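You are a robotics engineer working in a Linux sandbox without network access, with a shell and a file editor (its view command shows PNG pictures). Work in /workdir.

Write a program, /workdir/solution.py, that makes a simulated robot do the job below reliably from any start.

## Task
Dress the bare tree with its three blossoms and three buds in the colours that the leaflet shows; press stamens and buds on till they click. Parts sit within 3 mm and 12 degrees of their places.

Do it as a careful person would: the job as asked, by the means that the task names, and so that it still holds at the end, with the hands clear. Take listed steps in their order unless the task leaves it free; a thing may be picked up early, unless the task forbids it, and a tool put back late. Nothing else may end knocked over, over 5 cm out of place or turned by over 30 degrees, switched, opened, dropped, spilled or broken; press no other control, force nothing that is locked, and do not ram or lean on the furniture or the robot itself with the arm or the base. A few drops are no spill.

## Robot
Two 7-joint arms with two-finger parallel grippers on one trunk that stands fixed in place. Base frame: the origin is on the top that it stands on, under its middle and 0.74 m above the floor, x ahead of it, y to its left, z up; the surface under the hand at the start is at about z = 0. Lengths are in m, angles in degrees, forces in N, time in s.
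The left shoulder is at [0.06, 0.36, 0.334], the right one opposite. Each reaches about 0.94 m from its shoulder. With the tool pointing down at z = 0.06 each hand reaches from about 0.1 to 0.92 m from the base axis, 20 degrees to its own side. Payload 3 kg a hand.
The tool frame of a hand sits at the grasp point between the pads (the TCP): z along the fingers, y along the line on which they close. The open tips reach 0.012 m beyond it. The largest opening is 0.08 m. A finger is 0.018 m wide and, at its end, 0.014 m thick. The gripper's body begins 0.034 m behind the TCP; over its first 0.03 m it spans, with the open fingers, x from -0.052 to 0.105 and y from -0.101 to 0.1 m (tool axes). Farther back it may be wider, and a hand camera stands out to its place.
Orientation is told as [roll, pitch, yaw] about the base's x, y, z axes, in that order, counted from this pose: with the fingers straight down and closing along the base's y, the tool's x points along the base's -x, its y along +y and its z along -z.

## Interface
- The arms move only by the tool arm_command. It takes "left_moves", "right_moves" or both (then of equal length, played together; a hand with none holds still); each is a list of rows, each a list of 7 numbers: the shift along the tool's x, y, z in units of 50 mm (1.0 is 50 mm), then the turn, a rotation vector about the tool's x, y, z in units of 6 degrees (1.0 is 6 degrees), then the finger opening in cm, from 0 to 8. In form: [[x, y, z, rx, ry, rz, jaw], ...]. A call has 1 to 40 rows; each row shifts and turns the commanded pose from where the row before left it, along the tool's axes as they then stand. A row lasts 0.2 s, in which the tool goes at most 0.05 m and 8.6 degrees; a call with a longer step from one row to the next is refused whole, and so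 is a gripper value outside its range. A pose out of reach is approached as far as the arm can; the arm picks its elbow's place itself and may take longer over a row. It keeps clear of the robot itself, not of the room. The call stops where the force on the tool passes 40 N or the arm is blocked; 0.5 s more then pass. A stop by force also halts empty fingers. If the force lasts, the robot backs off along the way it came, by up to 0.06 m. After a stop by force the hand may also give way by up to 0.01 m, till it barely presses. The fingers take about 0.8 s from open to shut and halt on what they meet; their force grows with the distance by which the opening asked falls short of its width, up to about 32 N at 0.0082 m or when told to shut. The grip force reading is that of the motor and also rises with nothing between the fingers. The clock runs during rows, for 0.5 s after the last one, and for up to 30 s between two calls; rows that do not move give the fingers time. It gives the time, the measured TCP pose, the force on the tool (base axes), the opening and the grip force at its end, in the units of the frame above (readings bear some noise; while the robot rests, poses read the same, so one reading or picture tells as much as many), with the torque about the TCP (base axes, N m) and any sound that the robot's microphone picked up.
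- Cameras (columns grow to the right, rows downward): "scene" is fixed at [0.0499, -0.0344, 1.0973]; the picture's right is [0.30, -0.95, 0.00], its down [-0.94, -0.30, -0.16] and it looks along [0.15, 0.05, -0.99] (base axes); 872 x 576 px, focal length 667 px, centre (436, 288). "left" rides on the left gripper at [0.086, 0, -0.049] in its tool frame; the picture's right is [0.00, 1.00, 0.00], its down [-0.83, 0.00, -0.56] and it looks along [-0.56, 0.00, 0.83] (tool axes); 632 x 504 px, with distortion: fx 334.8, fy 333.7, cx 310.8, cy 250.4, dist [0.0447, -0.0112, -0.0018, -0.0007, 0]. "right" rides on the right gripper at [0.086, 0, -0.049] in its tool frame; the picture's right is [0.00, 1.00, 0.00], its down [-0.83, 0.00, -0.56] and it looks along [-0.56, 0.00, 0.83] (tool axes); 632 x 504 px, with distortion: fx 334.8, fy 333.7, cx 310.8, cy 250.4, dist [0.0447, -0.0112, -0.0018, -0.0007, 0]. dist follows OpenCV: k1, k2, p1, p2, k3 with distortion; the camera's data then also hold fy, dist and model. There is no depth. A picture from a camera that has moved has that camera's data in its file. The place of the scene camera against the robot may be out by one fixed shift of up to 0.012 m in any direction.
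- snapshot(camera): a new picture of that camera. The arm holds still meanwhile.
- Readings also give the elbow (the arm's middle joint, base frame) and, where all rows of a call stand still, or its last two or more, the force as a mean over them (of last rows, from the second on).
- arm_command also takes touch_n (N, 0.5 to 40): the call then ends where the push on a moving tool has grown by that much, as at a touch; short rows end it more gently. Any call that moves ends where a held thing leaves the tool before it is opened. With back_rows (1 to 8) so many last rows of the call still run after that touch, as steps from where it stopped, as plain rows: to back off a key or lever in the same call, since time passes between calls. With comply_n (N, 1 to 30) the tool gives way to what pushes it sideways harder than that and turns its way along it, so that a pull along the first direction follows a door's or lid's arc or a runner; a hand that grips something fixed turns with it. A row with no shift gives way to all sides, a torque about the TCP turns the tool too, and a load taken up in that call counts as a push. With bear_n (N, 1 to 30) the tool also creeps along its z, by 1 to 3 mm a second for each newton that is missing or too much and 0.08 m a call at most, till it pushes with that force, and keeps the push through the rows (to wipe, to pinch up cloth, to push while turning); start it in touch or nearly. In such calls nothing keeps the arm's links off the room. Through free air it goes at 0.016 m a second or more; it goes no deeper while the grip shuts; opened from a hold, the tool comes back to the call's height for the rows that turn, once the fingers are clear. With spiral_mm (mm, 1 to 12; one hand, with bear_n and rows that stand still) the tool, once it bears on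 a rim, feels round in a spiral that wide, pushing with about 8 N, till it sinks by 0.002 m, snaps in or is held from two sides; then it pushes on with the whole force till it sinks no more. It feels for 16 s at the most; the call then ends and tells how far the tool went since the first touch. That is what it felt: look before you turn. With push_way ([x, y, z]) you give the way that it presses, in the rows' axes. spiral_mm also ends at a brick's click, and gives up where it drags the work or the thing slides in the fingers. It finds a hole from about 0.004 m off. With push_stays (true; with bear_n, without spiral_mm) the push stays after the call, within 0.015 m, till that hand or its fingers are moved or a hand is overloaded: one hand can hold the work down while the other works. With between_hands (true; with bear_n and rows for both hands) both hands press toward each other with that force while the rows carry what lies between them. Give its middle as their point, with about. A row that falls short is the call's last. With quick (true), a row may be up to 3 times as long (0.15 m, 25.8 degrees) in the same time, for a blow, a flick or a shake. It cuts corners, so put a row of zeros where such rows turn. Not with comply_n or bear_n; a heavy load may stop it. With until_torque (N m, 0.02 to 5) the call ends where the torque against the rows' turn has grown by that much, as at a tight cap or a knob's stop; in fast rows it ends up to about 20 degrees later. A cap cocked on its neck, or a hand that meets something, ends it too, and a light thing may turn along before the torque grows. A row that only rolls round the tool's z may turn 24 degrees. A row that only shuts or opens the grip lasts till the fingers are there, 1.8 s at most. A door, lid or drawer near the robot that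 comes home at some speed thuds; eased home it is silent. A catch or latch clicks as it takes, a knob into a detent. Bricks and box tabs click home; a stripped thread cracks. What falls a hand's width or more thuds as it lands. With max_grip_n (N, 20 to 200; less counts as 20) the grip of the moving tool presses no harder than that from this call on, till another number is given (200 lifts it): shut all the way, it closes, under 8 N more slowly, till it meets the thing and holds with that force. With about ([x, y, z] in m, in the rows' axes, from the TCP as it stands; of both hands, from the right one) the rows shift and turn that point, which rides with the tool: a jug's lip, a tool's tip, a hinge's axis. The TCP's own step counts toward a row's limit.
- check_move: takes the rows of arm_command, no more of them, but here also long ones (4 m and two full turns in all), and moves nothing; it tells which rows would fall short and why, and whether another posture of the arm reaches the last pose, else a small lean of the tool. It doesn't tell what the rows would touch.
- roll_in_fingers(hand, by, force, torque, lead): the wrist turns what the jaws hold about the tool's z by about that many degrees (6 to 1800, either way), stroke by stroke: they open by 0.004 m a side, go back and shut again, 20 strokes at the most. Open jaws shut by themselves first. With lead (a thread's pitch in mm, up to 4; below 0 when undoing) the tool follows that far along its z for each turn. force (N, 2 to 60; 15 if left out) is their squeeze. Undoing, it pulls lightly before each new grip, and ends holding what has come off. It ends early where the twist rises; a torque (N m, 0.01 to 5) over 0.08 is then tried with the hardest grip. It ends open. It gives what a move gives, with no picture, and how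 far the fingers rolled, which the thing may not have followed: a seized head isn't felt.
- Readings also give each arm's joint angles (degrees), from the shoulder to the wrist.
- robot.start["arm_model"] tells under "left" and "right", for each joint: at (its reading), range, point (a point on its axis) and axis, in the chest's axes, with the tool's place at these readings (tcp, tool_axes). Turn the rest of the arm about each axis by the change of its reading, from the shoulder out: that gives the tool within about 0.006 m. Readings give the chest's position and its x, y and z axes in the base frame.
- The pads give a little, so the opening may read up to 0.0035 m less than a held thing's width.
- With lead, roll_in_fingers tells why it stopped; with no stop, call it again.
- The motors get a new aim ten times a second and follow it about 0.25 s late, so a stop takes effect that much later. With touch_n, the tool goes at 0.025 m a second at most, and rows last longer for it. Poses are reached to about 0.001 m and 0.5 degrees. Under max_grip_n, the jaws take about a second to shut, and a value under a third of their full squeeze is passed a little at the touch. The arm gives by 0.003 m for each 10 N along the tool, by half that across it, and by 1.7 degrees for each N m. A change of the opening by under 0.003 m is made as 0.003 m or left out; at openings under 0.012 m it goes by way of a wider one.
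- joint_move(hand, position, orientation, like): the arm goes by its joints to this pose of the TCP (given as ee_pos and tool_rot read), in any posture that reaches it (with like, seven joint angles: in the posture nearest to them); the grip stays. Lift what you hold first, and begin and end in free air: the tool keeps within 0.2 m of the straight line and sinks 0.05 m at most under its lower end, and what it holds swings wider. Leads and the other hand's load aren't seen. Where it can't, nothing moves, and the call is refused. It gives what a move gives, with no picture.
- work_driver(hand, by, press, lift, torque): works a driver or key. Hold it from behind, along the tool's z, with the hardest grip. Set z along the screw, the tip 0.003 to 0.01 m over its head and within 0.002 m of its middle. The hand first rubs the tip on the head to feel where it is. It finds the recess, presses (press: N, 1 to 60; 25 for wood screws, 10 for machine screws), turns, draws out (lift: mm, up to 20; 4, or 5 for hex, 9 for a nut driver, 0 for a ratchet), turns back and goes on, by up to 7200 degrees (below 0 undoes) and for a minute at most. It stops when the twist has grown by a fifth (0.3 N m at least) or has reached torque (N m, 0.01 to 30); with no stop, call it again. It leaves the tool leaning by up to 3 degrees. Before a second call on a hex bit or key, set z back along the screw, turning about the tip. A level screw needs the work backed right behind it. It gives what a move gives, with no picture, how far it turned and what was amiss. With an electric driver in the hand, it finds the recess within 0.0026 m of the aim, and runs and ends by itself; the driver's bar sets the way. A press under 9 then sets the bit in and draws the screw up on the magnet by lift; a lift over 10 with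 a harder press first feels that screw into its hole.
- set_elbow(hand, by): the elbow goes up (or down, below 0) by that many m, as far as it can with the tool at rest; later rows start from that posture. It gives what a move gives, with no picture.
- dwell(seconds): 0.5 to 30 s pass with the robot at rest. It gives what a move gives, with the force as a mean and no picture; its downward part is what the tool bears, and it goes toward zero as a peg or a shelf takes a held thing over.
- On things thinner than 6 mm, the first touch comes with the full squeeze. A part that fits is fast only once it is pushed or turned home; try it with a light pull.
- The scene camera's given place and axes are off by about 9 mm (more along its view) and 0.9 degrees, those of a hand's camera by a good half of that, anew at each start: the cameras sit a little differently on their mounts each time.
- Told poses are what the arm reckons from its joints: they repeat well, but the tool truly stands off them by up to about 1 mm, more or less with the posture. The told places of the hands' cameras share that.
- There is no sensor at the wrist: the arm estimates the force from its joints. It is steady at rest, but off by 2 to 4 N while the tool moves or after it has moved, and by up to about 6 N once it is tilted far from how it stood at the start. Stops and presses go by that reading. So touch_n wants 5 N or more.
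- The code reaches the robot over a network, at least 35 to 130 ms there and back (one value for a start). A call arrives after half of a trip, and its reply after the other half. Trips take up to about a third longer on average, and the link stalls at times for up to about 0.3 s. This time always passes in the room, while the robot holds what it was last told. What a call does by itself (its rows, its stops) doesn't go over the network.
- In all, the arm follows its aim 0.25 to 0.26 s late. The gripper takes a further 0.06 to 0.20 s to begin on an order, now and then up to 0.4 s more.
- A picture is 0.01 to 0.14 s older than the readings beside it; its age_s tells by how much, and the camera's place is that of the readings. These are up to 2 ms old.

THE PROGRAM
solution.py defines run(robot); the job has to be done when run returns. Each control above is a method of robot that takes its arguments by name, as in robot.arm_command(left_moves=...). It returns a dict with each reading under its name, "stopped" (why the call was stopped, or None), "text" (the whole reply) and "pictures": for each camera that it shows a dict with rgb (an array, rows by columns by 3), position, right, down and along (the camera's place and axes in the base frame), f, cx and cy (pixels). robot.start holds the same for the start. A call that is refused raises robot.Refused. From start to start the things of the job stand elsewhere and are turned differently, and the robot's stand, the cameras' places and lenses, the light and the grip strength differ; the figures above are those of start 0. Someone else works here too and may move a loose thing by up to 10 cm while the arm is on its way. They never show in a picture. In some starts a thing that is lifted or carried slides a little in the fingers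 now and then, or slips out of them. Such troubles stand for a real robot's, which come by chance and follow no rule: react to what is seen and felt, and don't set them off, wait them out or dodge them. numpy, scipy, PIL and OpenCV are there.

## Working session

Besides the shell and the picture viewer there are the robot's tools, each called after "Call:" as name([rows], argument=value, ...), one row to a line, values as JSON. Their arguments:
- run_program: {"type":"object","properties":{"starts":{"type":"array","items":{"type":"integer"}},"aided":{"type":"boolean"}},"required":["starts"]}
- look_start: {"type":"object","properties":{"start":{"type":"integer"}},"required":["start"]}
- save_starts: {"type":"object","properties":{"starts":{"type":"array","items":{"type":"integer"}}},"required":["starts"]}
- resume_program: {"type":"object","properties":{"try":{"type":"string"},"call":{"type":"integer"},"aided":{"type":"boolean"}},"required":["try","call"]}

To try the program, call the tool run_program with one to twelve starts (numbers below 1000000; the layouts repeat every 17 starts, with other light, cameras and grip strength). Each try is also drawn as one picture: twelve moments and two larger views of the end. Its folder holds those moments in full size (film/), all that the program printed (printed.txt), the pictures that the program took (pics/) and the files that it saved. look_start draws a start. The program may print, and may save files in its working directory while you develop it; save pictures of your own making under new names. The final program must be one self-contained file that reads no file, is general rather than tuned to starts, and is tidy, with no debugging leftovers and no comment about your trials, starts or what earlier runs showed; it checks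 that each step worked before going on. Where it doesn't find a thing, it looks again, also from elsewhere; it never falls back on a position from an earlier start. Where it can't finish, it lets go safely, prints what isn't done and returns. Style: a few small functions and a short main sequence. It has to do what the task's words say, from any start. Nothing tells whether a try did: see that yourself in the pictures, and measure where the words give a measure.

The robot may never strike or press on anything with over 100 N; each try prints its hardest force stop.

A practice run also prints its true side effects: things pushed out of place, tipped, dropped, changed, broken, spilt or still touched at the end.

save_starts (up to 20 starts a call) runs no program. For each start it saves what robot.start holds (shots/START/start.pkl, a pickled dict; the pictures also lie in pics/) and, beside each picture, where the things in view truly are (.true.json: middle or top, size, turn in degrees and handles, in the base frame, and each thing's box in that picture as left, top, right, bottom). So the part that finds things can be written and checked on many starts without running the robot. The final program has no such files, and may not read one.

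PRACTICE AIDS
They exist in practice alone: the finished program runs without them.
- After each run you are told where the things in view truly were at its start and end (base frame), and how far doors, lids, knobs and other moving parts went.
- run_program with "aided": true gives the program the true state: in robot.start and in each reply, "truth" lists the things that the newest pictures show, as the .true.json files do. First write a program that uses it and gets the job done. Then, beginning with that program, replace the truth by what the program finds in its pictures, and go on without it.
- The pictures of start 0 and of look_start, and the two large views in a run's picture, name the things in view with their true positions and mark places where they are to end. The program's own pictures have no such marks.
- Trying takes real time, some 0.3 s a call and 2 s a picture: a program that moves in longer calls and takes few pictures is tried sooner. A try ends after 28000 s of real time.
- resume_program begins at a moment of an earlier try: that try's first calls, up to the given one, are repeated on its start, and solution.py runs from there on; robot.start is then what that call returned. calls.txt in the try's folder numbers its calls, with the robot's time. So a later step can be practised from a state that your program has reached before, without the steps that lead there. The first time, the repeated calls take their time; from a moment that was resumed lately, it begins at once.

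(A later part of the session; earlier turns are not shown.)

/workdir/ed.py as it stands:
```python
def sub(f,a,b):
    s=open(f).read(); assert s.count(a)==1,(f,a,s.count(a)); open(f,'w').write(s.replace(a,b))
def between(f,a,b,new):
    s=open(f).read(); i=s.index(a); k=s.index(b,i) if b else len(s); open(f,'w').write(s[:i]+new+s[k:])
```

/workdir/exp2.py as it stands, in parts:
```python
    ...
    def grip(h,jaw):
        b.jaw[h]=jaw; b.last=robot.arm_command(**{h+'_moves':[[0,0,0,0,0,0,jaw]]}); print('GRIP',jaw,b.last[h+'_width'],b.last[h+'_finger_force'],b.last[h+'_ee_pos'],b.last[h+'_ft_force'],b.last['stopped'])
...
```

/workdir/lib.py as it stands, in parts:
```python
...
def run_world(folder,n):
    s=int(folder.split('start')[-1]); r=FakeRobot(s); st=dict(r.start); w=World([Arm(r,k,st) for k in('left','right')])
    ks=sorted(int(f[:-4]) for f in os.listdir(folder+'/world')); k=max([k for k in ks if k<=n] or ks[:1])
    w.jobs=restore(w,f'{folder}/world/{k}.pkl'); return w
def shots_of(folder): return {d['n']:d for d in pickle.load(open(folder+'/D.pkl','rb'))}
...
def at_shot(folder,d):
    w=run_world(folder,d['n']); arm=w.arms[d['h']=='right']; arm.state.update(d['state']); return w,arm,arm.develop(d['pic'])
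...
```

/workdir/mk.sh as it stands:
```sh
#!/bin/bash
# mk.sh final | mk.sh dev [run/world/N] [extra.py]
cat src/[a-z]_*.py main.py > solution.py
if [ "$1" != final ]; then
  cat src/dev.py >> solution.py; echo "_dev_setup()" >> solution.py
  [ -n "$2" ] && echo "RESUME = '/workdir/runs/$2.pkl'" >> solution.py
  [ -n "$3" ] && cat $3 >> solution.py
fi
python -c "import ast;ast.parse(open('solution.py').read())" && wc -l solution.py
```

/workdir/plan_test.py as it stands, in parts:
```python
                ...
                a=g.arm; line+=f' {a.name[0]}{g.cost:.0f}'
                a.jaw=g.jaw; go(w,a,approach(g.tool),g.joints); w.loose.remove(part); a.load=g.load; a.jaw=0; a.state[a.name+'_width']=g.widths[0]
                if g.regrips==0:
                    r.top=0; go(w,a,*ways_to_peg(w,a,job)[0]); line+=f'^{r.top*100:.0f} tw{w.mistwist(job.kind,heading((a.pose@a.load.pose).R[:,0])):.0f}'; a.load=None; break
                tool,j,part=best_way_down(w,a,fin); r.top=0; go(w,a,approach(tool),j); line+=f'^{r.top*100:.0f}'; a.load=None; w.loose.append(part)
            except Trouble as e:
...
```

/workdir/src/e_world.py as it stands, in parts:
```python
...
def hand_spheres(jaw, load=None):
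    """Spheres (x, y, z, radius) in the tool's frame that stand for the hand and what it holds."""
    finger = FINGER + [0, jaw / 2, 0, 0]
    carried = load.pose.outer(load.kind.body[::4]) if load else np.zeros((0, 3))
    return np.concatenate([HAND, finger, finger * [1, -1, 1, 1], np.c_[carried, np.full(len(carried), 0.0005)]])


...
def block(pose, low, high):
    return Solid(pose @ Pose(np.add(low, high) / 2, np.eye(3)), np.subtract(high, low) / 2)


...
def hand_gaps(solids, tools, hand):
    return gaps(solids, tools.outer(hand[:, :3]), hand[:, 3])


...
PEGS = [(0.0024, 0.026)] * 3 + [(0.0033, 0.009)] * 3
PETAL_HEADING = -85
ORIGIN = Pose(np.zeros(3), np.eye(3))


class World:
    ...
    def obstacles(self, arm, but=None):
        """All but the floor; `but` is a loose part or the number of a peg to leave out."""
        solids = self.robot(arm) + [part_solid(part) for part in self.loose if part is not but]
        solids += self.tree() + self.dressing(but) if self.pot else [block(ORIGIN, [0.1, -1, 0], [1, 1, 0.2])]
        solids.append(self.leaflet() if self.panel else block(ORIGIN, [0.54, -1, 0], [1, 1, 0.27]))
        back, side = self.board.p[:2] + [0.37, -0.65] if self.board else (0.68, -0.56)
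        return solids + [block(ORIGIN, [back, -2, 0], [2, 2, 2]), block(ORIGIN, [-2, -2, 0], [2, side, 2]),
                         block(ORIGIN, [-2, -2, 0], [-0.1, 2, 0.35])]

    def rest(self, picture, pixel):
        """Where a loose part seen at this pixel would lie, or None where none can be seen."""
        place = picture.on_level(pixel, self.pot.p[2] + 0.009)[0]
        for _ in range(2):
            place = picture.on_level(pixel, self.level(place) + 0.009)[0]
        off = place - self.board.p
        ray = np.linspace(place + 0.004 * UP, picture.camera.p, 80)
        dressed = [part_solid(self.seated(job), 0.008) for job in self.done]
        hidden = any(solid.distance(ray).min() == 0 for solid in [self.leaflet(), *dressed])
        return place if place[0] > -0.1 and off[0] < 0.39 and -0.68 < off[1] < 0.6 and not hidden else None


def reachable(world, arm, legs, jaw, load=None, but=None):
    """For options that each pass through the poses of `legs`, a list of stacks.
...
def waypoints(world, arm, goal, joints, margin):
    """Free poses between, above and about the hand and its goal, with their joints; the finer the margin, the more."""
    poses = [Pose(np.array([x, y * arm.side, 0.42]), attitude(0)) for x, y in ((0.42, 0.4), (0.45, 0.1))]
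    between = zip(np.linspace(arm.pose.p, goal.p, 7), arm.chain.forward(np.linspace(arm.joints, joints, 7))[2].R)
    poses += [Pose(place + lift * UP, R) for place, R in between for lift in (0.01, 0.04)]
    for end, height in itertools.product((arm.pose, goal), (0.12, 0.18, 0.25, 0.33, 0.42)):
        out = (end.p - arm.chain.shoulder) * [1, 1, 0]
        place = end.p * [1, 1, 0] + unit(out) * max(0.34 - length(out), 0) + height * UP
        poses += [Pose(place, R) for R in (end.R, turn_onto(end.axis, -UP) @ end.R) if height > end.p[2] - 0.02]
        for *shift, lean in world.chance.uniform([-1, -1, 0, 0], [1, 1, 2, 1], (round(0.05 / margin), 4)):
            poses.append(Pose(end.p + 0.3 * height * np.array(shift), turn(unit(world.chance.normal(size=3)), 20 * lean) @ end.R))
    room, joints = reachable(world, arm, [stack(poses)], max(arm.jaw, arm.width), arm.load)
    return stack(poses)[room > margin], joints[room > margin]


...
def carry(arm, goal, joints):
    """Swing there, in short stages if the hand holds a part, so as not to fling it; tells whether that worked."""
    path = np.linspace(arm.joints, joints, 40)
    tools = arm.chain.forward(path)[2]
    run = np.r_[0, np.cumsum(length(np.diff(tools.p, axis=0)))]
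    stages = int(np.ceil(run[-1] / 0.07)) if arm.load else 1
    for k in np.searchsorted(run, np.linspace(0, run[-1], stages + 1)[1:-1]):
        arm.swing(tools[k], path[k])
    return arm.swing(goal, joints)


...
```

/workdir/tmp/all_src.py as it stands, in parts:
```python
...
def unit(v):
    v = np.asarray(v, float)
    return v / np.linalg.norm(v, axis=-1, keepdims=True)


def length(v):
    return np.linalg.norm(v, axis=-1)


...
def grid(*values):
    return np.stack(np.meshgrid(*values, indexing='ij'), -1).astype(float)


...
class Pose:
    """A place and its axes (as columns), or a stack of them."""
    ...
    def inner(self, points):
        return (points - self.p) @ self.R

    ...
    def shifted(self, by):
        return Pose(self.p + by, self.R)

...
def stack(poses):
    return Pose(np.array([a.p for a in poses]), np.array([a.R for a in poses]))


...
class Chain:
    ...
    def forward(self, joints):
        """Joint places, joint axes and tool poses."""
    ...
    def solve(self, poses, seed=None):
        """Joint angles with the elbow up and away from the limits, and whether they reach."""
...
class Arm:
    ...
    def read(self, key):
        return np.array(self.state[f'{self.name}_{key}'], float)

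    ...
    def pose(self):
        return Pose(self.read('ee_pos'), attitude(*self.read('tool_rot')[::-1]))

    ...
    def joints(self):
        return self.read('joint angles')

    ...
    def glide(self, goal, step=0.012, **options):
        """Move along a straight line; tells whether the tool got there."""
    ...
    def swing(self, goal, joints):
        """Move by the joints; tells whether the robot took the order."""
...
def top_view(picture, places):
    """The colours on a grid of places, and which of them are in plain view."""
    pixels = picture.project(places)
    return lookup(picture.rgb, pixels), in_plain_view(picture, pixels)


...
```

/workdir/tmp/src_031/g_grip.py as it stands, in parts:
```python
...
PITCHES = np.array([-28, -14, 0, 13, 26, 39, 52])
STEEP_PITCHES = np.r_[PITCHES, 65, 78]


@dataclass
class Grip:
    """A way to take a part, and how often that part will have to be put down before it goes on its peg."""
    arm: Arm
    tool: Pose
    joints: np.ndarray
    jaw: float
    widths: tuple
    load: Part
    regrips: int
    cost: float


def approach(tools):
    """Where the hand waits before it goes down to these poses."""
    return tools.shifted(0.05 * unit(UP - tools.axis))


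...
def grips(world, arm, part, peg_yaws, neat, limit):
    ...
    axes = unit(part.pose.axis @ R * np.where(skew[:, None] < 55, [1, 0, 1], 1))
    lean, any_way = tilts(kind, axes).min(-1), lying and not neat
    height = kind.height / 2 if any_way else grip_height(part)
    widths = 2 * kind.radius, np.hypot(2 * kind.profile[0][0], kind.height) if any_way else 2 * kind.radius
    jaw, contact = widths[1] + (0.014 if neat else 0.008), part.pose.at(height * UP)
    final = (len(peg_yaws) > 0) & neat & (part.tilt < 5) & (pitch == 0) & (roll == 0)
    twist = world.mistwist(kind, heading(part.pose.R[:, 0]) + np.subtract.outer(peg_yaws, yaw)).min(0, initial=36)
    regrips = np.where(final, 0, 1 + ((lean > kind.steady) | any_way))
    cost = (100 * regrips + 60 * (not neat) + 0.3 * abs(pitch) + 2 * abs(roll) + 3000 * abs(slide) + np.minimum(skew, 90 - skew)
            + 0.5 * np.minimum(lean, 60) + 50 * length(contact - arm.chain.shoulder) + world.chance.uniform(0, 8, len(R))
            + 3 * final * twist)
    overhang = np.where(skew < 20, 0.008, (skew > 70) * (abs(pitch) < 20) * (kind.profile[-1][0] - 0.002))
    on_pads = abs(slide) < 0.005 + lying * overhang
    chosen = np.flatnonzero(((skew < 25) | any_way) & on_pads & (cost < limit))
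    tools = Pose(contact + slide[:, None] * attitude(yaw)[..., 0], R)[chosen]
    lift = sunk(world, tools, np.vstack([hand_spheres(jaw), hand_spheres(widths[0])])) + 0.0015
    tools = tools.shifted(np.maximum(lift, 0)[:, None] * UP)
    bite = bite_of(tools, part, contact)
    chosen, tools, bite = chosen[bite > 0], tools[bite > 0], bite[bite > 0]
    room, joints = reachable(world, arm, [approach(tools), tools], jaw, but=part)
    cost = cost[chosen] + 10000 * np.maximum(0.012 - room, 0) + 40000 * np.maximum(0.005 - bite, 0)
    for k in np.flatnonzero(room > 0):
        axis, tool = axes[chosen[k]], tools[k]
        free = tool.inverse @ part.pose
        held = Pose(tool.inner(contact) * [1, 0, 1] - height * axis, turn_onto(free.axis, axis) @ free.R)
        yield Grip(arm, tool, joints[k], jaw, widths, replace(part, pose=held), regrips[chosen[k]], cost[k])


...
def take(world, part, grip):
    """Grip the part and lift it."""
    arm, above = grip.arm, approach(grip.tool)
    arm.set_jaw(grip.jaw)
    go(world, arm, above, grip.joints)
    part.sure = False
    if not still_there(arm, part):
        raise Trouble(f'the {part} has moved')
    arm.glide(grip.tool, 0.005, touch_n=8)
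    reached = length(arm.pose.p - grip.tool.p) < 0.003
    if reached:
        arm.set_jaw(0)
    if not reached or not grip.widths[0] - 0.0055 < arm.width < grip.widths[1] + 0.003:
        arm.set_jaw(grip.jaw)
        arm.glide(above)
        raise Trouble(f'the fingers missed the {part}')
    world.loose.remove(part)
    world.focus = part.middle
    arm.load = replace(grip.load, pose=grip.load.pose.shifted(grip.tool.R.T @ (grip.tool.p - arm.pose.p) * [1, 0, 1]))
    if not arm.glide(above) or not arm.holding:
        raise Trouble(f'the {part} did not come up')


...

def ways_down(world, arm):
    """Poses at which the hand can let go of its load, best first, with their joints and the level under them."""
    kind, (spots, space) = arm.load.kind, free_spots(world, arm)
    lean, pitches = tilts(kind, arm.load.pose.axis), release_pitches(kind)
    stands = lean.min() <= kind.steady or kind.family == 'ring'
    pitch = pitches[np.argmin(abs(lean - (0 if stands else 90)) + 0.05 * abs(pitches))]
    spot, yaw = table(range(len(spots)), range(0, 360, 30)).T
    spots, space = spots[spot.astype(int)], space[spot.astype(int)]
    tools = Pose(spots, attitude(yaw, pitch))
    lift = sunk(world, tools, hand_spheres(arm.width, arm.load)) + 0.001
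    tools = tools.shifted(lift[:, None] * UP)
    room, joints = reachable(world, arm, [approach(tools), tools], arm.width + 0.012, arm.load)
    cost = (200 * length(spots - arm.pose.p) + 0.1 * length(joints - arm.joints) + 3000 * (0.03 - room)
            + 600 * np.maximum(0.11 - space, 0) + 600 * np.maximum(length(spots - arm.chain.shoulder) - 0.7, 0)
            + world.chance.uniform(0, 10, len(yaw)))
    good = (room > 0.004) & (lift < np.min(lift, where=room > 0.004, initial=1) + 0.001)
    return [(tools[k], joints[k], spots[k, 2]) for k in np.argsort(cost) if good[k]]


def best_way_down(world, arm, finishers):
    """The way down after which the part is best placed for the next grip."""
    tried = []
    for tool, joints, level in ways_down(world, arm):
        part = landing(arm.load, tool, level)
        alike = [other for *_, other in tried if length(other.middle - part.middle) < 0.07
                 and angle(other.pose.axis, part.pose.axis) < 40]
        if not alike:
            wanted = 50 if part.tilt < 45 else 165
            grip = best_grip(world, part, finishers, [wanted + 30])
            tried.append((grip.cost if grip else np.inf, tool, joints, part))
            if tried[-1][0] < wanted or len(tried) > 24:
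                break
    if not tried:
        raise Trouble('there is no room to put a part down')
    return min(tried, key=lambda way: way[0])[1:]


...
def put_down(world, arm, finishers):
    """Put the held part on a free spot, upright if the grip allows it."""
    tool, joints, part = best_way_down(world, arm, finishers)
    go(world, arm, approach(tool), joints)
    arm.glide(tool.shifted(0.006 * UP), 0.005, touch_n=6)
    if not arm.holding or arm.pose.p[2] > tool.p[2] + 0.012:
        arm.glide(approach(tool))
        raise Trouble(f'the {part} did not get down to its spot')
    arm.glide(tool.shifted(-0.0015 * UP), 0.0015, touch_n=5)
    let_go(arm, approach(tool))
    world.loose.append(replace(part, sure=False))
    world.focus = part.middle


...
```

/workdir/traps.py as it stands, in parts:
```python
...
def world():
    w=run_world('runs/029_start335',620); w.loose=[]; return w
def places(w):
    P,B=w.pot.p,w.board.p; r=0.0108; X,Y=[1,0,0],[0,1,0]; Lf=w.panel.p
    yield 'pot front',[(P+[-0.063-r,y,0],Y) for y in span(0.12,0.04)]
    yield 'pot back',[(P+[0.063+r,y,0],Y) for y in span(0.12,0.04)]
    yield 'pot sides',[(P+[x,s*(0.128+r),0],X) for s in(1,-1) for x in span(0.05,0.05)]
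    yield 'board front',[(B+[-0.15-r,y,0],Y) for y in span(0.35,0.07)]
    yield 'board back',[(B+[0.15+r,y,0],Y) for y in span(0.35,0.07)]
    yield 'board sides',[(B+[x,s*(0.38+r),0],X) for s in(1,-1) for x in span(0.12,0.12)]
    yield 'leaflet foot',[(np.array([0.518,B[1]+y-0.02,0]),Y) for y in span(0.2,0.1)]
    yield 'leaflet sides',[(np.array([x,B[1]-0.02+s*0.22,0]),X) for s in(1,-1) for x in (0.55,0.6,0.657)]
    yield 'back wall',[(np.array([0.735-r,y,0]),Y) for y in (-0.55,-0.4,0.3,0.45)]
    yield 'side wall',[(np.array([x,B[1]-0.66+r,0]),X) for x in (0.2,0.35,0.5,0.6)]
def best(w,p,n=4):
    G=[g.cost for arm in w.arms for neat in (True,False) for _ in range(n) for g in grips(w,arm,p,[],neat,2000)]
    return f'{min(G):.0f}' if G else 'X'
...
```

```bash
cd /workdir; python - <<'E'
from ed import *
g='src/g_grip.py'
sub(g,'''STEEP_PITCHES = np.r_[PITCHES, 65, 78]
''','''STEEP_PITCHES = np.r_[PITCHES, 65, 78]
SKIM = 0.016  # a part is carried this low between two places on the table, so that it stays near if it falls
''')
sub(g,'''    tool: Pose
    joints: np.ndarray
''','''    tool: Pose
    lifted: Pose
    joints: np.ndarray
''')
sub(g,'''def approach(tools):
    """Where the hand waits before it goes down to these poses."""
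    return tools.shifted(0.05 * unit(UP - tools.axis))
''','''def approach(tools, distance=0.05):
    """Where the hand waits before it goes down to these poses."""
    return tools.shifted(distance * unit(UP - tools.axis))
''')
sub(g,'''        yield Grip(arm, tool, joints[k], jaw,''','''        lifted = approach(tool, SKIM) if regrips[chosen[k]] and room[k] > 0.006 else approach(tool)
        yield Grip(arm, tool, lifted, joints[k], jaw,''')
sub(g,"    if not arm.glide(above) or not arm.holding:","    if not arm.glide(grip.lifted, 0.008) or not arm.holding:")
sub(g,"reachable(world, arm, [approach(tools), tools], arm.width + 0.012, arm.load)","reachable(world, arm, [approach(tools, SKIM), tools, approach(tools)], arm.width + 0.012, arm.load)")
sub(g,"    go(world, arm, approach(tool), joints)\n    arm.glide(tool.shifted(0.006 * UP), 0.005, touch_n=6)\n    if not arm.holding or arm.pose.p[2] > tool.p[2] + 0.012:",
      "    go(world, arm, approach(tool, SKIM), joints)\n    arm.glide(tool.shifted(0.006 * UP), 0.005, touch_n=6)\n    if not arm.holding or arm.pose.p[2] > tool.p[2] + 0.01:")
sub('src/e_world.py','''    run = np.r_[0, np.cumsum(length(np.diff(tools.p, axis=0)))]
''','''    run = np.r_[0, np.cumsum(np.maximum(length(np.diff(tools.p, axis=0)), 0.003 * abs(path[1] - path[0])[:6].max()))]
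''')
s=open('plan_test.py').read()
s=s.replace("a.load=g.load; a.jaw=0;","a.load=None; a.swing(g.lifted,a.chain.solve(stack([g.lifted]),a.joints)[0][0]); a.load=g.load; a.jaw=0;").replace("r.top=0; go(w,a,approach(tool),j); line+=f'^{r.top*100:.0f}'; a.load=None;","r.top=0; m=r.moves; go(w,a,approach(tool,SKIM),j); line+=f'^{r.top*100:.0f}/{r.moves-m}'; a.load=None; a.swing(approach(tool),a.chain.solve(stack([approach(tool)]),a.joints)[0][0]);")
open('plan_test.py','w').write(s)
E
(OMP_NUM_THREADS=1 timeout 570 python plan_test.py 1 0 1 2 3 12 > tmp/t0.txt 2>&1 & OMP_NUM_THREADS=1 timeout 570 python plan_test.py 1 8 9 10 11 14 > tmp/t1.txt 2>&1; wait); cat tmp/t0.txt tmp/t1.txt
```

```text
0 81s 306 la0[lr] l126^5/3 l23^19 tw1 | la1[lr] r35^20 tw3 | la2[l] l30^20 tw0 | sm0[lr] r144^4/2 l23^19 tw1 | sm1[lr] l127^4/3 r30^20 tw0 | sm2[l] l34^21 tw0 | st0[lr] r500^21/10 l22^19 tw0 | st1[lr] r277^5/4 r141^5/5 r24^25 tw0 | st2[l] l552^12/7 l164^5/4 l26^21 tw0 | bu3[lr] r290^5/2 r149^5/5 r25^20 tw0 | bu4[lr] r310^9/7 r138^5/3 r23^21 tw0 | bu5[lr] r336^5/3 r147^8/5 r23^19 tw0
1 76s 303 la0[lr] r37^19 tw0 | la1[lr] l28^22 tw0 | la2[lr] l129^4/2 r40^20 tw0 | sm0[lr] l26^19 tw0 | sm1[lr] l128^4/1 l25^20 tw2 | sm2[lr] l133^18/11 r36^20 tw1 | st0[lr] l293^25/12 r38^19 tw0 | st1[lr] l173^7/3 l24^20 tw0 | st2[lr] l347^14/7 l141^5/3 l23^25 tw0 | bu3[lr] l255^4/2 r134^5/3 l35^20 tw0 | bu4[lr] r390^18/10 r135^5/3 l37^21 tw0 | bu5[lr] r304^5/3 r141^5/5 l36^19 tw0
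2 60s 304 la0[r] r41^19 tw0 | la1[lr] l187^10/5 l26^20 tw0 | la2[lr] r141^20/12 r25^18 tw0 | sm0[r] l129^4/3 r40^19 tw0 | sm1[lr] l125^4/2 l23^20 tw0 | sm2[lr] l146^3/1 l34^21 tw0 | st0[r] l278^8/5 l155^5/6 r22^19 tw0 | st1[lr] l158^5/6 r24^20 tw0 | st2[lr] r316^4/3 r151^5/4 r25^18 tw0 | bu3[lr] r189^6/3 r25^25 tw0 | bu4[lr] r346^18/8 r142^5/3 r24^21 tw0 | bu5[lr] r144^5/3 l36^19 tw0
3 59s 302 la0[lr] l134^19 tw0 | la1[lr] l125^4/2 l25^20 tw0 | la2[lr] r136^18/9 l29^21 tw0 | sm0[lr] l127^5/4 l24^19 tw2 | sm1[lr] l33^20 tw0 | sm2[lr] l25^25 tw1 | st0[lr] r326^5/4 r142^4/3 r28^20 tw0 | st1[lr] r277^14/14 l153^5/3 r41^20 tw0 | st2[lr] l388^8/4 l147^5/4 l24^24 tw0 | bu3[lr] r136^5/5 r23^20 tw0 | bu4[lr] r162^5/3 l36^21 tw0 | bu5[lr] l213^8/5 l35^19 tw0
12 55s 283 la0[lr] l27^19 tw0 | la1[lr] l23^20 tw2 | la2[lr] r40^19 tw0 | sm0[lr] l134^5/3 r35^20 tw2 | sm1[lr] l154^4/3 l26^20 tw1 | sm2[lr] l127^6/2 r39^19 tw0 | st0[lr] r272^5/9 r153^8/2 r49^20 tw0 | st1[lr] l368^21/12 l143^5/3 l23^20 tw0 | st2[lr] r325^5/4 r141^8/3 l37^18 tw0 | bu3[lr] r140^8/5 r23^20 tw0 | bu4[lr] r275^4/3 r145^8/5 l42^21 tw0 | bu5[lr] r154^8/3 r25^19 tw0
8 52s 290 la0[r] l128^8/6 r40^20 tw1 | la1[lr] l131^8/6 l31^20 tw2 | la2[lr] l26^19 tw0 | sm0[r] l133^12/15 r22^20 tw0 | sm1[lr] r174^12/8 r25^20 tw0 | sm2[lr] l24^22 tw0 | st0[r] r135^5/5 r24^19 tw0 | st1[lr] r160^5/3 l32^20 tw0 | st2[lr] r267^10/6 r151^5/3 l36^18 tw0 | bu3[lr] r208^5/5 r32^20 tw0 | bu4[lr] l157^5/6 l34^21 tw0 | bu5[lr] r144^8/5 r24^19 tw0
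9 62s 286 la0[lr] l42^19 tw2 | la1[lr] l24^20 tw0 | la2[lr] l47^19 tw1 | sm0[lr] l244^5/3 r40^19 tw0 | sm1[lr] l140^6/2 r35^20 tw1 | sm2[lr] l29^22 tw1 | st0[lr] r307^4/2 r141^5/3 r31^19 tw0 | st1[lr] r314^17/10 l141^5/3 r36^21 tw0 | st2[lr] l318^23/13 l143^5/3 l23^25 tw0 | bu3[lr] r253^4/3 r159^8/3 r27^21 tw0 | bu4[lr] r155^8/3 r23^21 tw0 | bu5[lr] r263^4/3 r144^5/4 l39^19 tw0
10 86s 315 la0[lr] l28^19 tw0 | la1[lr] l41^20 tw0 | la2[lr] l126^14/8 r36^20 tw0 | sm0[lr] l188^5/4 r35^19 tw0 | sm1[lr] l84^20 tw3 | sm2[lr] l124^4/1 r41^19 tw0 | st0[lr] r267^3/3 r148^6/5 r29^21 tw0 | st1[lr] r268^25/13 r152^8/3 r25^20 tw0 | st2[lr] r146^7/6 r22^18 tw0 | bu3[lr] l163^5/4 l42^20 tw0 | bu4[lr] l312^8/4 r146^5/3 l38^21 tw0 | bu5[lr] l387^13/6 r141^5/3 l37^19 tw0
11 48s 264 la0[lr] l126^19/6 r35^19 tw2 | la1[lr] l129^5/4 r36^20 tw0 | la2[lr] l200^5/4 r37^20 tw0 | sm0[lr] r115^19 tw2 | sm1[lr] l23^20 tw0 | sm2[lr] l29^24 tw0 | st0[lr] r229^8/5 l39^19 tw0 | st1[lr] r380^9/5 l37^20 tw0 | st2[lr] r268^4/5 r145^8/3 l39^18 tw0 | bu3[lr] r244^9/3 l37^20 tw0 | bu4[lr] l190^33/16 l24^23 tw0 | bu5[lr] r258^8/4 r30^19 tw0
14 50s 267 la0[r] r39^19 tw0 | la1[lr] l26^20 tw0 | la2[lr] l139^8/5 l27^22 tw0 | sm0[r] l131^4/6 r42^19 tw1 | sm1[lr] r39^20 tw2 | sm2[lr] l35^21 tw2 | st0[r] l353^5/5 r154^5/6 r23^19 tw0 | st1[lr] r172^23/8 l32^20 tw0 | st2[lr] r207^8/6 r24^18 tw0 | bu3[lr] r140^5/4 r30^20 tw0 | bu4[lr] r140^5/3 r24^21 tw0 | bu5[lr] l402^18/8 r145^5/3 l32^19 tw0
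```

```bash
cd /workdir; python - <<'E'
from ed import *
g='src/g_grip.py'
between(g,'    cost = (200 * length(spots - arm.pose.p)','\n\ndef best_way_down','''    good = (room > 0.004) & (lift < np.min(lift, where=room > 0.004, initial=1) + 0.001)
    cost = (200 * length(spots - arm.pose.p) + 0.1 * length(joints - arm.joints) + 3000 * (0.03 - room)
            + 600 * np.maximum(0.11 - space, 0) + 600 * np.maximum(length(spots - arm.chain.shoulder) - 0.7, 0)
            + world.chance.uniform(0, 10, len(yaw)) + 30 * hindrances(world, arm, joints))
    return [(tools[k], joints[k], spots[k, 2]) for k in np.argsort(cost) if good[k]]
''')
sub(g,'def ways_down(world, arm):','''def hindrances(world, arm, joints):
    """At how many of some places on the direct way to each posture the loaded hand would have to rise over something."""
    solids, hand = world.obstacles(arm), hand_spheres(arm.width, arm.load)
    ways = np.linspace(arm.joints, joints, 6)[1:-1]
    return sum(hand_gaps(solids, arm.chain.forward(angles)[2], hand) < 0.008 for angles in ways)


def ways_down(world, arm):''')
sub('src/e_world.py','for lift in (0.01, 0.04)]','for lift in (0.007, 0.02, 0.04)]')
E
(OMP_NUM_THREADS=1 timeout 570 python plan_test.py 1 0 1 2 3 12 > tmp/t0.txt 2>&1 & OMP_NUM_THREADS=1 timeout 570 python plan_test.py 1 8 9 10 11 14 > tmp/t1.txt 2>&1; wait); cat tmp/t0.txt tmp/t1.txt | sed -E 's/ tw[0-9]+//g; s/\[l?r?\]//g'
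```

```text
0 87s 286 la0 l126^4/3 l23^19 | la1 r35^20 | la2 l30^20 | sm0 r144^4/2 l23^19 | sm1 l127^4/3 r30^20 | sm2 l34^21 | st0 r500^21/10 r33^19 | st1 r275^7/3 r158^5/3 r23^22 | st2 l621^11/6 l144^6/3 l26^24 | bu3 r283^5/3 r146^5/4 r25^20 | bu4 r280^4/4 r155^5/3 r24^21 | bu5 r334^5/3 r144^5/3 r23^19
1 78s 314 la0 r37^19 | la1 l28^22 | la2 l129^4/2 r40^20 | sm0 l26^19 | sm1 l128^4/1 l25^20 | sm2 l133^18/12 r39^19 | st0 l389^10/6 l38^21 | st1 l171^6/4 r37^20 | st2 l347^16/9 l145^6/4 l24^24 | bu3 l257^4/1 r138^5/3 l35^20 | bu4 l391^25/16 l141^4/3 l23^21 | bu5 r298^5/3 r144^6/6 r22^19
2 69s 308 la0 r41^19 | la1 l187^10/7 l26^20 | la2 r140^20/9 r41^20 | sm0 l129^4/3 r41^19 | sm1 l124^4/2 l23^20 | sm2 l145^3/1 l32^21 | st0 l277^4/2 r140^6/4 r22^20 | st1 l163^6/6 r24^20 | st2 r316^5/4 r139^5/3 r24^18 | bu3 r182^6/4 r24^20 | bu4 l336^8/5 r22^21 | bu5 r147^6/5 l36^19
3 64s 303 la0 l134^19 | la1 l125^4/2 l25^20 | la2 r136^25/17 r27^18 | sm0 l127^4/2 r38^20 | sm1 l34^20 | sm2 l24^27 | st0 r329^3/1 r138^4/5 r28^21 | st1 r278^5/5 l170^18/13 r36^20 | st2 l377^5/4 l153^5/3 l23^24 | bu3 r139^5/3 l40^20 | bu4 r164^8/4 l37^21 | bu5 l214^6/6 l35^19
12 60s 286 la0 l27^19 | la1 l23^20 | la2 r40^19 | sm0 l134^4/3 r35^19 | sm1 l154^4/3 l26^20 | sm2 l127^5/2 r39^19 | st0 r272^6/9 r147^6/3 l40^21 | st1 l360^19/8 r159^5/4 r46^20 | st2 r329^6/3 r142^5/3 l40^18 | bu3 r142^5/5 l42^20 | bu4 r273^4/3 l166^6/6 l42^21 | bu5 r151^6/2 r25^19
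8 56s 285 la0 l128^8/6 r40^19 | la1 l131^6/6 l31^20 | la2 l26^19 | sm0 l133^12/16 r27^19 | sm1 l170^10/5 l29^20 | sm2 l25^21 | st0 r139^5/5 r24^19 | st1 r159^5/3 l32^20 | st2 r267^8/4 r135^5/3 l36^18 | bu3 r205^4/5 r32^20 | bu4 l161^5/6 l34^21 | bu5 r143^6/5 r26^19
9 69s 311 la0 l42^19 | la1 l24^20 | la2 l47^19 | sm0 l244^6/3 r40^19 | sm1 l140^6/2 r35^20 | sm2 l29^22 | st0 r307^4/2 r141^7/8 r30^21 | st1 r318^9/7 l156^6/7 r36^20 | st2 l324^23/12 l138^5/4 r37^19 | bu3 r256^5/4 r157^4/11 r30^20 | bu4 r147^5/4 r23^21 | bu5 r264^5/3 r154^6/4 l42^19
10 109s 322 la0 l28^19 | la1 l41^20 | la2 l126^18/10 l26^20 | sm0 l188^4/4 r35^19 | sm1 r88^20 | sm2 l124^4/1 r40^19 | st0 r275^3/3 r141^5/5 r28^21 | st1 r268^15/9 l142^5/4 r36^20 | st2 r150^10/4 r23^19 | bu3 l164^6/3 l42^20 | bu4 l321^12/7 r141^5/4 l39^21 | bu5 l377^9/6 r141^6/3 l42^19
11 56s 268 la0 l126^19/7 r40^19 | la1 l128^5/3 r37^20 | la2 r202^5/3 r35^19 | sm0 l114^19 | sm1 l22^20 | sm2 l27^19 | st0 r231^6/6 l38^19 | st1 r383^10/5 l39^20 | st2 r267^4/5 r148^8/5 l37^18 | bu3 r244^8/4 l42^20 | bu4 r190^5/6 r23^21 | bu5 r257^4/7 r30^19
14 62s 267 la0 r39^19 | la1 l26^20 | la2 l139^6/4 r41^19 | sm0 l131^5/3 r39^19 | sm1 r42^20 | sm2 l30^23 | st0 l345^5/5 r142^5/4 r28^20 | st1 r170^8/8 l32^20 | st2 r209^8/6 l36^18 | bu3 r145^4/4 r30^20 | bu4 r142^5/3 r24^21 | bu5 r407^20/9 l151^6/4 l36^19
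```

```bash
cd /workdir; cat > walls.py <<'E'
from lib import *
import sys
ims=[]
for folder in sys.argv[1:]:
    D=shots_of(folder); w=run_world(folder,0); B=w.board.p
    G=grid(B[0]+np.arange(0.45,0.1,-0.001),B[1]+np.arange(-0.15,-0.75,-0.001),[0])[:,:,0]; out=np.zeros(G.shape); best=np.full(G.shape[:2],9.0)
    for n,d in D.items():
        _,arm,p=at_shot(folder,d) if n<900 and d['h']=='right' else (0,0,None)
        if p is None or p.camera.p[2]<0.14 or p.camera.p[1]>B[1]-0.22: continue
        c,s=top_view(p,G); s&=p.camera.inner(G)[...,2]>0.1; dist=length(G-p.camera.p); take=s&(dist<best); out[take]=c[take]; best[take]=dist[take]
    im=np.clip(out[...,::-1]*1.3,0,255).astype(np.uint8).copy()
    for dx in (0.37,0.38,0.39): cv2.line(im,(0,int((0.45-dx)*1000)),(600,int((0.45-dx)*1000)),(255,255,0) if dx==0.37 else (0,200,0),1)
    for dy in (0.65,0.66,0.67): cv2.line(im,(int((dy-0.15)*1000),0),(int((dy-0.15)*1000),350),(255,255,0) if dy==0.65 else (0,200,0),1)
    cv2.putText(im,f'{folder[5:]} {B[:2].round(3)} panel {(w.panel.p-B).round(3)}',(3,340),0,0.5,(0,255,255)); ims.append(im)
cv2.imwrite('tmp/walls.png',np.vstack([np.hstack(ims[k:k+2]) for k in range(0,len(ims),2)]))
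E
OMP_NUM_THREADS=1 timeout 560 python walls.py runs/029_start335 runs/029_start337 runs/027_start319 runs/027_start308 runs/027_start307 runs/026_start6
```

```text
(no output)
```

View /workdir/tmp/walls.png

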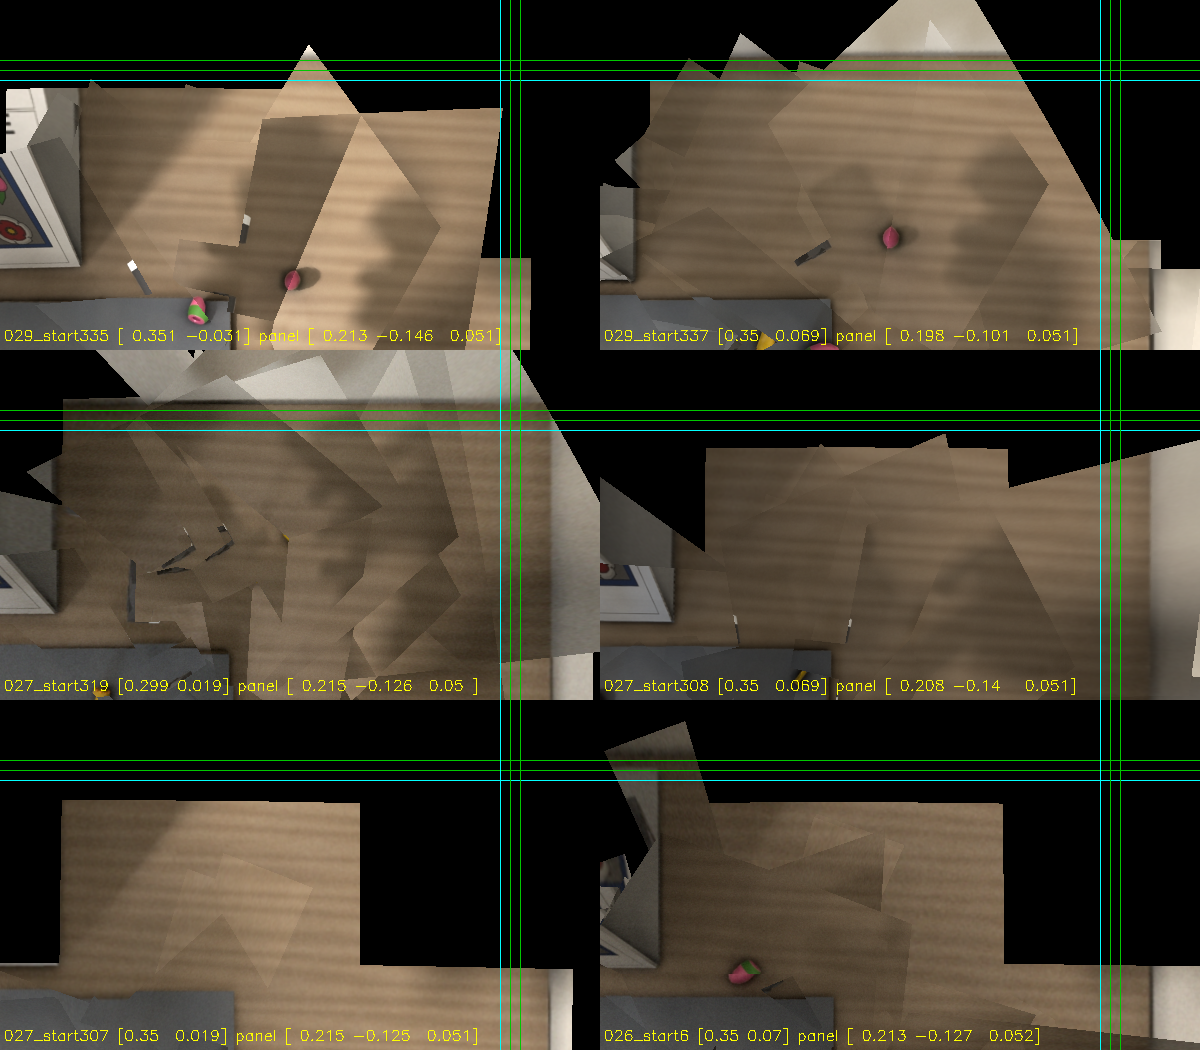

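```bash
cd /workdir; python - <<'E'
from ed import *
e='src/e_world.py'; g='src/g_grip.py'
between(e,"        back, side = self.board.p[:2]","\n\n    def rest",'''        back, side = self.board.p[:2] + CORNER if self.board else (0.69, -0.58)
        walls = block(ORIGIN, [back, -2, 0], [2, 2, 2]), block(ORIGIN, [-2, -2, 0], [2, side, 2])
        return solids + [replace(wall, ease=0.35) for wall in walls] + [block(ORIGIN, [-2, -2, 0], [-0.1, 2, 0.35])]''')
sub(e,"off[0] < 0.39 and -0.68 < off[1] < 0.6","off[0] < CORNER[0] and CORNER[1] < off[1] < 0.6")
sub(e,"PETAL_HEADING = -85\n","PETAL_HEADING = -85\nCORNER = np.array([0.397, -0.697])  # where the walls meet, from the middle of the board\n")
between(g,"    cost = (100 * regrips","    tools = Pose(contact + slide",'''    overhang = np.where(skew < 20, 0.008, (skew > 70) * (abs(pitch) < 20) * (kind.profile[-1][0] - 0.002))
    off_pads = np.maximum(abs(slide) - 0.005 - lying * overhang, 0)
    cost = (100 * regrips + 60 * (not neat) + 0.3 * abs(pitch) + 2 * abs(roll) + 3000 * abs(slide) + np.minimum(skew, 90 - skew)
            + 0.5 * np.minimum(lean, 60) + 50 * length(contact - arm.chain.shoulder) + world.chance.uniform(0, 8, len(R))
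            + 3 * final * twist + 80000 * off_pads)
    chosen = np.flatnonzero(((skew < 25) | any_way) & (off_pads < 0.004) & (cost < limit))
''')
s=open('traps.py').read().replace('0.735-r','B[0]+0.4-r').replace('B[1]-0.66+r','B[1]-0.70+r').replace("(np.array([x,B[1]-0.02+s*0.22,0]),X)","(np.array([x,B[1]-0.02+s*0.221,0]),X)")
open('traps.py','w').write(s)
E
(OMP_NUM_THREADS=1 timeout 570 python traps.py 0 > tmp/t0.txt 2>&1 & OMP_NUM_THREADS=1 timeout 570 python traps.py 1 > tmp/t1.txt 2>&1; wait); cat tmp/t0.txt tmp/t1.txt
```

```text
pot front ['784', 'X', 'X', 'X', 'X', 'X', 'X'] 26s
pot sides ['503', '587', '424', '530', '593', '772'] 22s
board back ['316', '336', '396', '438', '939', '870', '649', '525', '326', '272', '277'] 135s
leaflet foot ['396', '540', 'X', 'X', '452'] 52s
back wall ['X', 'X', 'X', 'X'] 21s
pot back ['X', '663', '732', '587', '642', 'X', '414'] 25s
board front ['349', '332', '314', '339', '350', '387', '342', '338', '329', '329', '340'] 128s
board sides ['277', '290', '276', '280', '280', '284'] 100s
leaflet sides ['629', 'X', 'X', '460', 'X', 'X'] 59s
side wall ['X', 'X', 'X', 'X'] 21s
```

```bash
cd /workdir; bash mk.sh dev
```

```text
1892 solution.py
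```

Call:
run_program(starts=[1015,1003,1005,1006,1017,1019], aided=true)

```text
start 1015: the program ran to its end; ended at 997 s after 655 calls; force stops 0; side effects: none; picture: runs/033_start1015/film.png
truly, at the start (base frame, m): large petal ring middle [0.47, 0.286, 0.018], turned -65.0 degrees; small petal ring middle [0.09, 0.163, 0.008], turned 155.0 degrees; large petal ring middle [0.388, 0.317, 0.018], turned 92.0 degrees; small petal ring middle [0.426, 0.069, 0.017], turned 1.0 degrees; large petal ring middle [0.304, 0.186, 0.018], turned 24.0 degrees; small petal ring middle [0.271, 0.374, 0.008], turned -14.0 degrees; stamen middle [0.49, -0.273, 0.016], turned -155.0 degrees; flower bud middle [0.372, -0.405, 0.02], turned 93.0 degrees; stamen middle [0.175, -0.2, 0.007], turned -65.0 degrees; flower bud middle [0.246, -0.199, 0.02], turned 114.0 degrees; stamen middle [0.307, -0.233, 0.016], turned 102.0 degrees; flower bud middle [0.491, -0.374, 0.02], turned -28.0 degrees; blossom tree leaflet middle [0.625, -0.05, 0.133], turned -89.0 degrees; bare tree middle [0.322, -0.03, 0.087], turned -90.0 degrees; grey project board middle [0.35, -0.03, 0.005], turned -90.0 degrees
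truly, at the end (base frame, m): large petal ring middle [0.298, 0.062, 0.122], turned -160.0 degrees; small petal ring middle [0.298, 0.062, 0.13], turned -90.0 degrees; large petal ring middle [0.284, -0.026, 0.136], turned 127.0 degrees; small petal ring middle [0.284, -0.026, 0.144], turned -92.0 degrees; large petal ring middle [0.29, -0.114, 0.116], turned 129.0 degrees; small petal ring middle [0.29, -0.114, 0.124], turned -90.0 degrees; stamen middle [0.29, -0.114, 0.136], turned 14.0 degrees; flower bud middle [0.36, -0.138, 0.151], turned -97.0 degrees; stamen middle [0.284, -0.026, 0.156], turned -77.0 degrees; flower bud middle [0.36, -0.064, 0.171], turned 115.0 degrees; stamen middle [0.298, 0.062, 0.142], turned 20.0 degrees; flower bud middle [0.364, 0.028, 0.159], turned 174.0 degrees

start 1003: the program ran to its end; ended at 939 s after 631 calls; force stops 0; side effects: none; picture: runs/033_start1003/film.png
truly, at the start (base frame, m): large petal ring middle [0.392, 0.259, 0.014], turned 5.0 degrees; small petal ring middle [0.302, 0.036, 0.017], turned 83.0 degrees; large petal ring middle [0.478, -0.055, 0.018], turned 115.0 degrees; small petal ring middle [0.14, 0.071, 0.008], turned 23.0 degrees; large petal ring middle [0.429, 0.133, 0.018], turned 166.0 degrees; small petal ring middle [0.562, 0.155, 0.008], turned 114.0 degrees; stamen middle [0.123, -0.262, 0.007], turned 11.0 degrees; flower bud middle [0.529, -0.405, 0.011], turned -162.0 degrees; stamen middle [0.45, -0.306, 0.016], turned -102.0 degrees; flower bud middle [0.495, -0.285, 0.019], turned -97.0 degrees; stamen middle [0.525, -0.151, 0.007], turned 2.0 degrees; flower bud middle [0.28, -0.31, 0.019], turned 138.0 degrees; blossom tree leaflet middle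 [0.63, -0.13, 0.133], turned -90.0 degrees; bare tree middle [0.322, -0.13, 0.087], turned -90.0 degrees; grey project board middle [0.35, -0.13, 0.005], turned -90.0 degrees
truly, at the end (base frame, m): large petal ring middle [0.298, -0.038, 0.122], turned -17.0 degrees; small petal ring middle [0.298, -0.038, 0.13], turned 124.0 degrees; large petal ring middle [0.284, -0.126, 0.136], turned 126.0 degrees; small petal ring middle [0.284, -0.126, 0.144], turned -17.0 degrees; large petal ring middle [0.29, -0.214, 0.116], turned -88.0 degrees; small petal ring middle [0.29, -0.214, 0.124], turned 54.0 degrees; stamen middle [0.284, -0.126, 0.156], turned 19.0 degrees; flower bud middle [0.364, -0.072, 0.159], turned -17.0 degrees; stamen middle [0.298, -0.038, 0.142], turned -15.0 degrees; flower bud middle [0.36, -0.238, 0.151], turned -9.0 degrees; stamen middle [0.29, -0.214, 0.136], turned -83.0 degrees; flower bud middle [0.36, -0.164, 0.171], turned -32.0 degrees

start 1005: the program ran to its end; ended at 934 s after 632 calls; force stops 0; side effects: none; picture: runs/033_start1005/film.png
truly, at the start (base frame, m): large petal ring middle [0.346, 0.254, 0.018], turned 14.0 degrees; small petal ring middle [0.214, 0.404, 0.017], turned -143.0 degrees; large petal ring middle [0.476, 0.102, 0.018], turned -74.0 degrees; small petal ring middle [0.281, 0.502, 0.008], turned 109.0 degrees; large petal ring middle [0.169, 0.223, 0.009], turned 14.0 degrees; small petal ring middle [0.625, 0.336, 0.008], turned -113.0 degrees; stamen middle [0.221, -0.286, 0.016], turned -41.0 degrees; flower bud middle [0.449, -0.081, 0.02], turned -64.0 degrees; stamen middle [0.475, -0.281, 0.016], turned -51.0 degrees; flower bud middle [0.185, -0.087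, 0.01], turned 177.0 degrees; stamen middle [0.495, -0.109, 0.016], turned 105.0 degrees; flower bud middle [0.217, -0.245, 0.02], turned -111.0 degrees; blossom tree leaflet middle [0.625, 0.054, 0.133], turned -91.0 degrees; grey project board middle [0.35, 0.07, 0.005], turned -90.0 degrees; bare tree middle [0.322, 0.07, 0.087], turned -90.0 degrees
truly, at the end (base frame, m): large petal ring middle [0.298, 0.162, 0.122], turned -86.0 degrees; small petal ring middle [0.298, 0.162, 0.13], turned -88.0 degrees; large petal ring middle [0.284, 0.074, 0.136], turned 125.0 degrees; small petal ring middle [0.284, 0.074, 0.144], turned 54.0 degrees; large petal ring middle [0.29, -0.014, 0.116], turned 127.0 degrees; small petal ring middle [0.291, -0.014, 0.124], turned 128.0 degrees; stamen middle [0.284, 0.074, 0.156], turned -15.0 degrees; flower bud middle [0.36, -0.038, 0.151], turned -50.0 degrees; stamen middle [0.298, 0.162, 0.142], turned 126.0 degrees; flower bud middle [0.36, 0.036, 0.171], turned 61.0 degrees; stamen middle [0.29, -0.014, 0.136], turned -140.0 degrees; flower bud middle [0.364, 0.128, 0.159], turned 94.0 degrees

start 1006: the program ran to its end; ended at 1126 s after 764 calls; force stops 0; side effects: none; picture: runs/033_start1006/film.png
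truly, at the start (base frame, m): large petal ring middle [0.482, -0.004, 0.018], turned -146.0 degrees; small petal ring middle [0.266, 0.275, 0.017], turned 60.0 degrees; large petal ring middle [0.317, 0.452, 0.009], turned 65.0 degrees; small petal ring middle [0.582, 0.317, 0.008], turned 87.0 degrees; large petal ring middle [0.192, 0.185, 0.014], turned 177.0 degrees; small petal ring middle [0.395, 0.267, 0.017], turned -54.0 degrees; stamen middle [0.341, -0.354, 0.016], turned 56.0 degrees; flower bud middle [0.373, -0.33, 0.02], turned -177.0 degrees; stamen middle [0.182, -0.229, 0.011], turned 180.0 degrees; flower bud middle [0.308, -0.202, 0.02], turned 96.0 degrees; stamen middle [0.431, 0.1, 0.016], turned -129.0 degrees; flower bud middle [0.474, -0.236, 0.02], turned -67.0 degrees; blossom tree leaflet middle [0.63, 0.02, 0.133], turned -90.0 degrees; bare tree middle [0.322, 0.02, 0.087], turned -90.0 degrees; grey project board middle [0.35, 0.02, 0.005], turned -90.0 degrees
truly, at the end (base frame, m): large petal ring middle [0.299, 0.112, 0.122], turned 129.0 degrees; small petal ring middle [0.298, 0.112, 0.13], turned -20.0 degrees; large petal ring middle [0.284, 0.023, 0.136], turned -89.0 degrees; small petal ring middle [0.284, 0.024, 0.144], turned -18.0 degrees; large petal ring middle [0.29, -0.064, 0.116], turned 54.0 degrees; small petal ring middle [0.29, -0.064, 0.124], turned -19.0 degrees; stamen middle [0.29, -0.064, 0.136], turned 164.0 degrees; flower bud middle [0.364, 0.078, 0.159], turned 101.0 degrees; stamen middle [0.298, 0.112, 0.142], turned -150.0 degrees; flower bud middle [0.36, -0.014, 0.171], turned -30.0 degrees; stamen middle [0.284, 0.024, 0.156], turned 10.0 degrees; flower bud middle [0.36, -0.088, 0.151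], turned -30.0 degrees

start 1017: the program ran to its end; ended at 1191 s after 789 calls; force stops 2, the hardest at 49 N; side effects: none; picture: runs/033_start1017/film.png
truly, at the start (base frame, m): large petal ring middle [0.35, 0.28, 0.018], turned -90.0 degrees; small petal ring middle [0.311, 0.461, 0.01], turned 145.0 degrees; large petal ring middle [0.397, 0.498, 0.009], turned 123.0 degrees; small petal ring middle [0.218, 0.23, 0.017], turned 104.0 degrees; large petal ring middle [0.189, 0.402, 0.013], turned 97.0 degrees; small petal ring middle [0.467, 0.25, 0.017], turned -148.0 degrees; stamen middle [0.171, -0.127, 0.007], turned -111.0 degrees; flower bud middle [0.451, -0.3, 0.019], turned -160.0 degrees; stamen middle [0.201, -0.144, 0.016], turned 103.0 degrees; flower bud middle [0.398, -0.304, 0.019], turned 104.0 degrees; stamen middle [0.457, -0.246, 0.016], turned -110.0 degrees; flower bud middle [0.213, 0.011, 0.019], turned 125.0 degrees; blossom tree leaflet middle [0.615, 0.093, 0.133], turned -91.0 degrees
truly, at the end (base frame, m): large petal ring middle [0.299, 0.163, 0.122], turned -159.0 degrees; small petal ring middle [0.299, 0.163, 0.13], turned 51.0 degrees; large petal ring middle [0.285, 0.076, 0.136], turned 128.0 degrees; small petal ring middle [0.285, 0.075, 0.144], turned 55.0 degrees; large petal ring middle [0.291, -0.013, 0.116], turned -91.0 degrees; small petal ring middle [0.291, -0.013, 0.124], turned -153.0 degrees; stamen middle [0.291, -0.012, 0.136], turned -5.0 degrees; flower bud middle [0.361, 0.038, 0.171], turned -179.0 degrees; stamen middle [0.285, 0.076, 0.156], turned 54.0 degrees; flower bud middle [0.361, -0.036, 0.151], turned 32.0 degrees; stamen middle [0.299, 0.164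, 0.142], turned -10.0 degrees; flower bud middle [0.365, 0.13, 0.159], turned 158.0 degrees

start 1019: the program ran to its end; ended at 964 s after 682 calls; force stops 0; side effects: none; picture: runs/033_start1019/film.png
truly, at the start (base frame, m): large petal ring middle [0.276, 0.193, 0.018], turned -151.0 degrees; small petal ring middle [0.201, 0.297, 0.017], turned -35.0 degrees; large petal ring middle [0.436, 0.116, 0.018], turned -102.0 degrees; small petal ring middle [0.4, 0.36, 0.011], turned 121.0 degrees; large petal ring middle [0.159, -0.128, 0.009], turned -95.0 degrees; small petal ring middle [0.484, 0.04, 0.017], turned -154.0 degrees; stamen middle [0.417, -0.399, 0.016], turned 90.0 degrees; flower bud middle [0.254, -0.24, 0.019], turned 170.0 degrees; stamen middle [0.203, -0.396, 0.016], turned -126.0 degrees; flower bud middle [0.29, -0.383, 0.019], turned 136.0 degrees; stamen middle [0.419, -0.141, 0.016], turned 152.0 degrees; flower bud middle [0.385, -0.299, 0.019], turned 161.0 degrees; blossom tree leaflet middle [0.63, -0.03, 0.133], turned -90.0 degrees; bare tree middle [0.322, -0.03, 0.087], turned -90.0 degrees; grey project board middle [0.35, -0.03, 0.005], turned -90.0 degrees
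truly, at the end (base frame, m): large petal ring middle [0.298, 0.063, 0.122], turned -161.0 degrees; small petal ring middle [0.298, 0.062, 0.13], turned 118.0 degrees; large petal ring middle [0.284, -0.026, 0.136], turned -162.0 degrees; small petal ring middle [0.284, -0.025, 0.144], turned -93.0 degrees; large petal ring middle [0.291, -0.114, 0.116], turned 56.0 degrees; small petal ring middle [0.291, -0.114, 0.124], turned -89.0 degrees; stamen middle [0.298, 0.062, 0.142], turned 30.0 degrees; flower bud middle [0.36, -0.138, 0.151], turned -54.0 degrees; stamen middle [0.284, -0.026, 0.156], turned 25.0 degrees; flower bud middle [0.36, -0.064, 0.171], turned 118.0 degrees; stamen middle [0.29, -0.114, 0.136], turned -32.0 degrees; flower bud middle [0.364, 0.028, 0.159], turned -64.0 degrees
```

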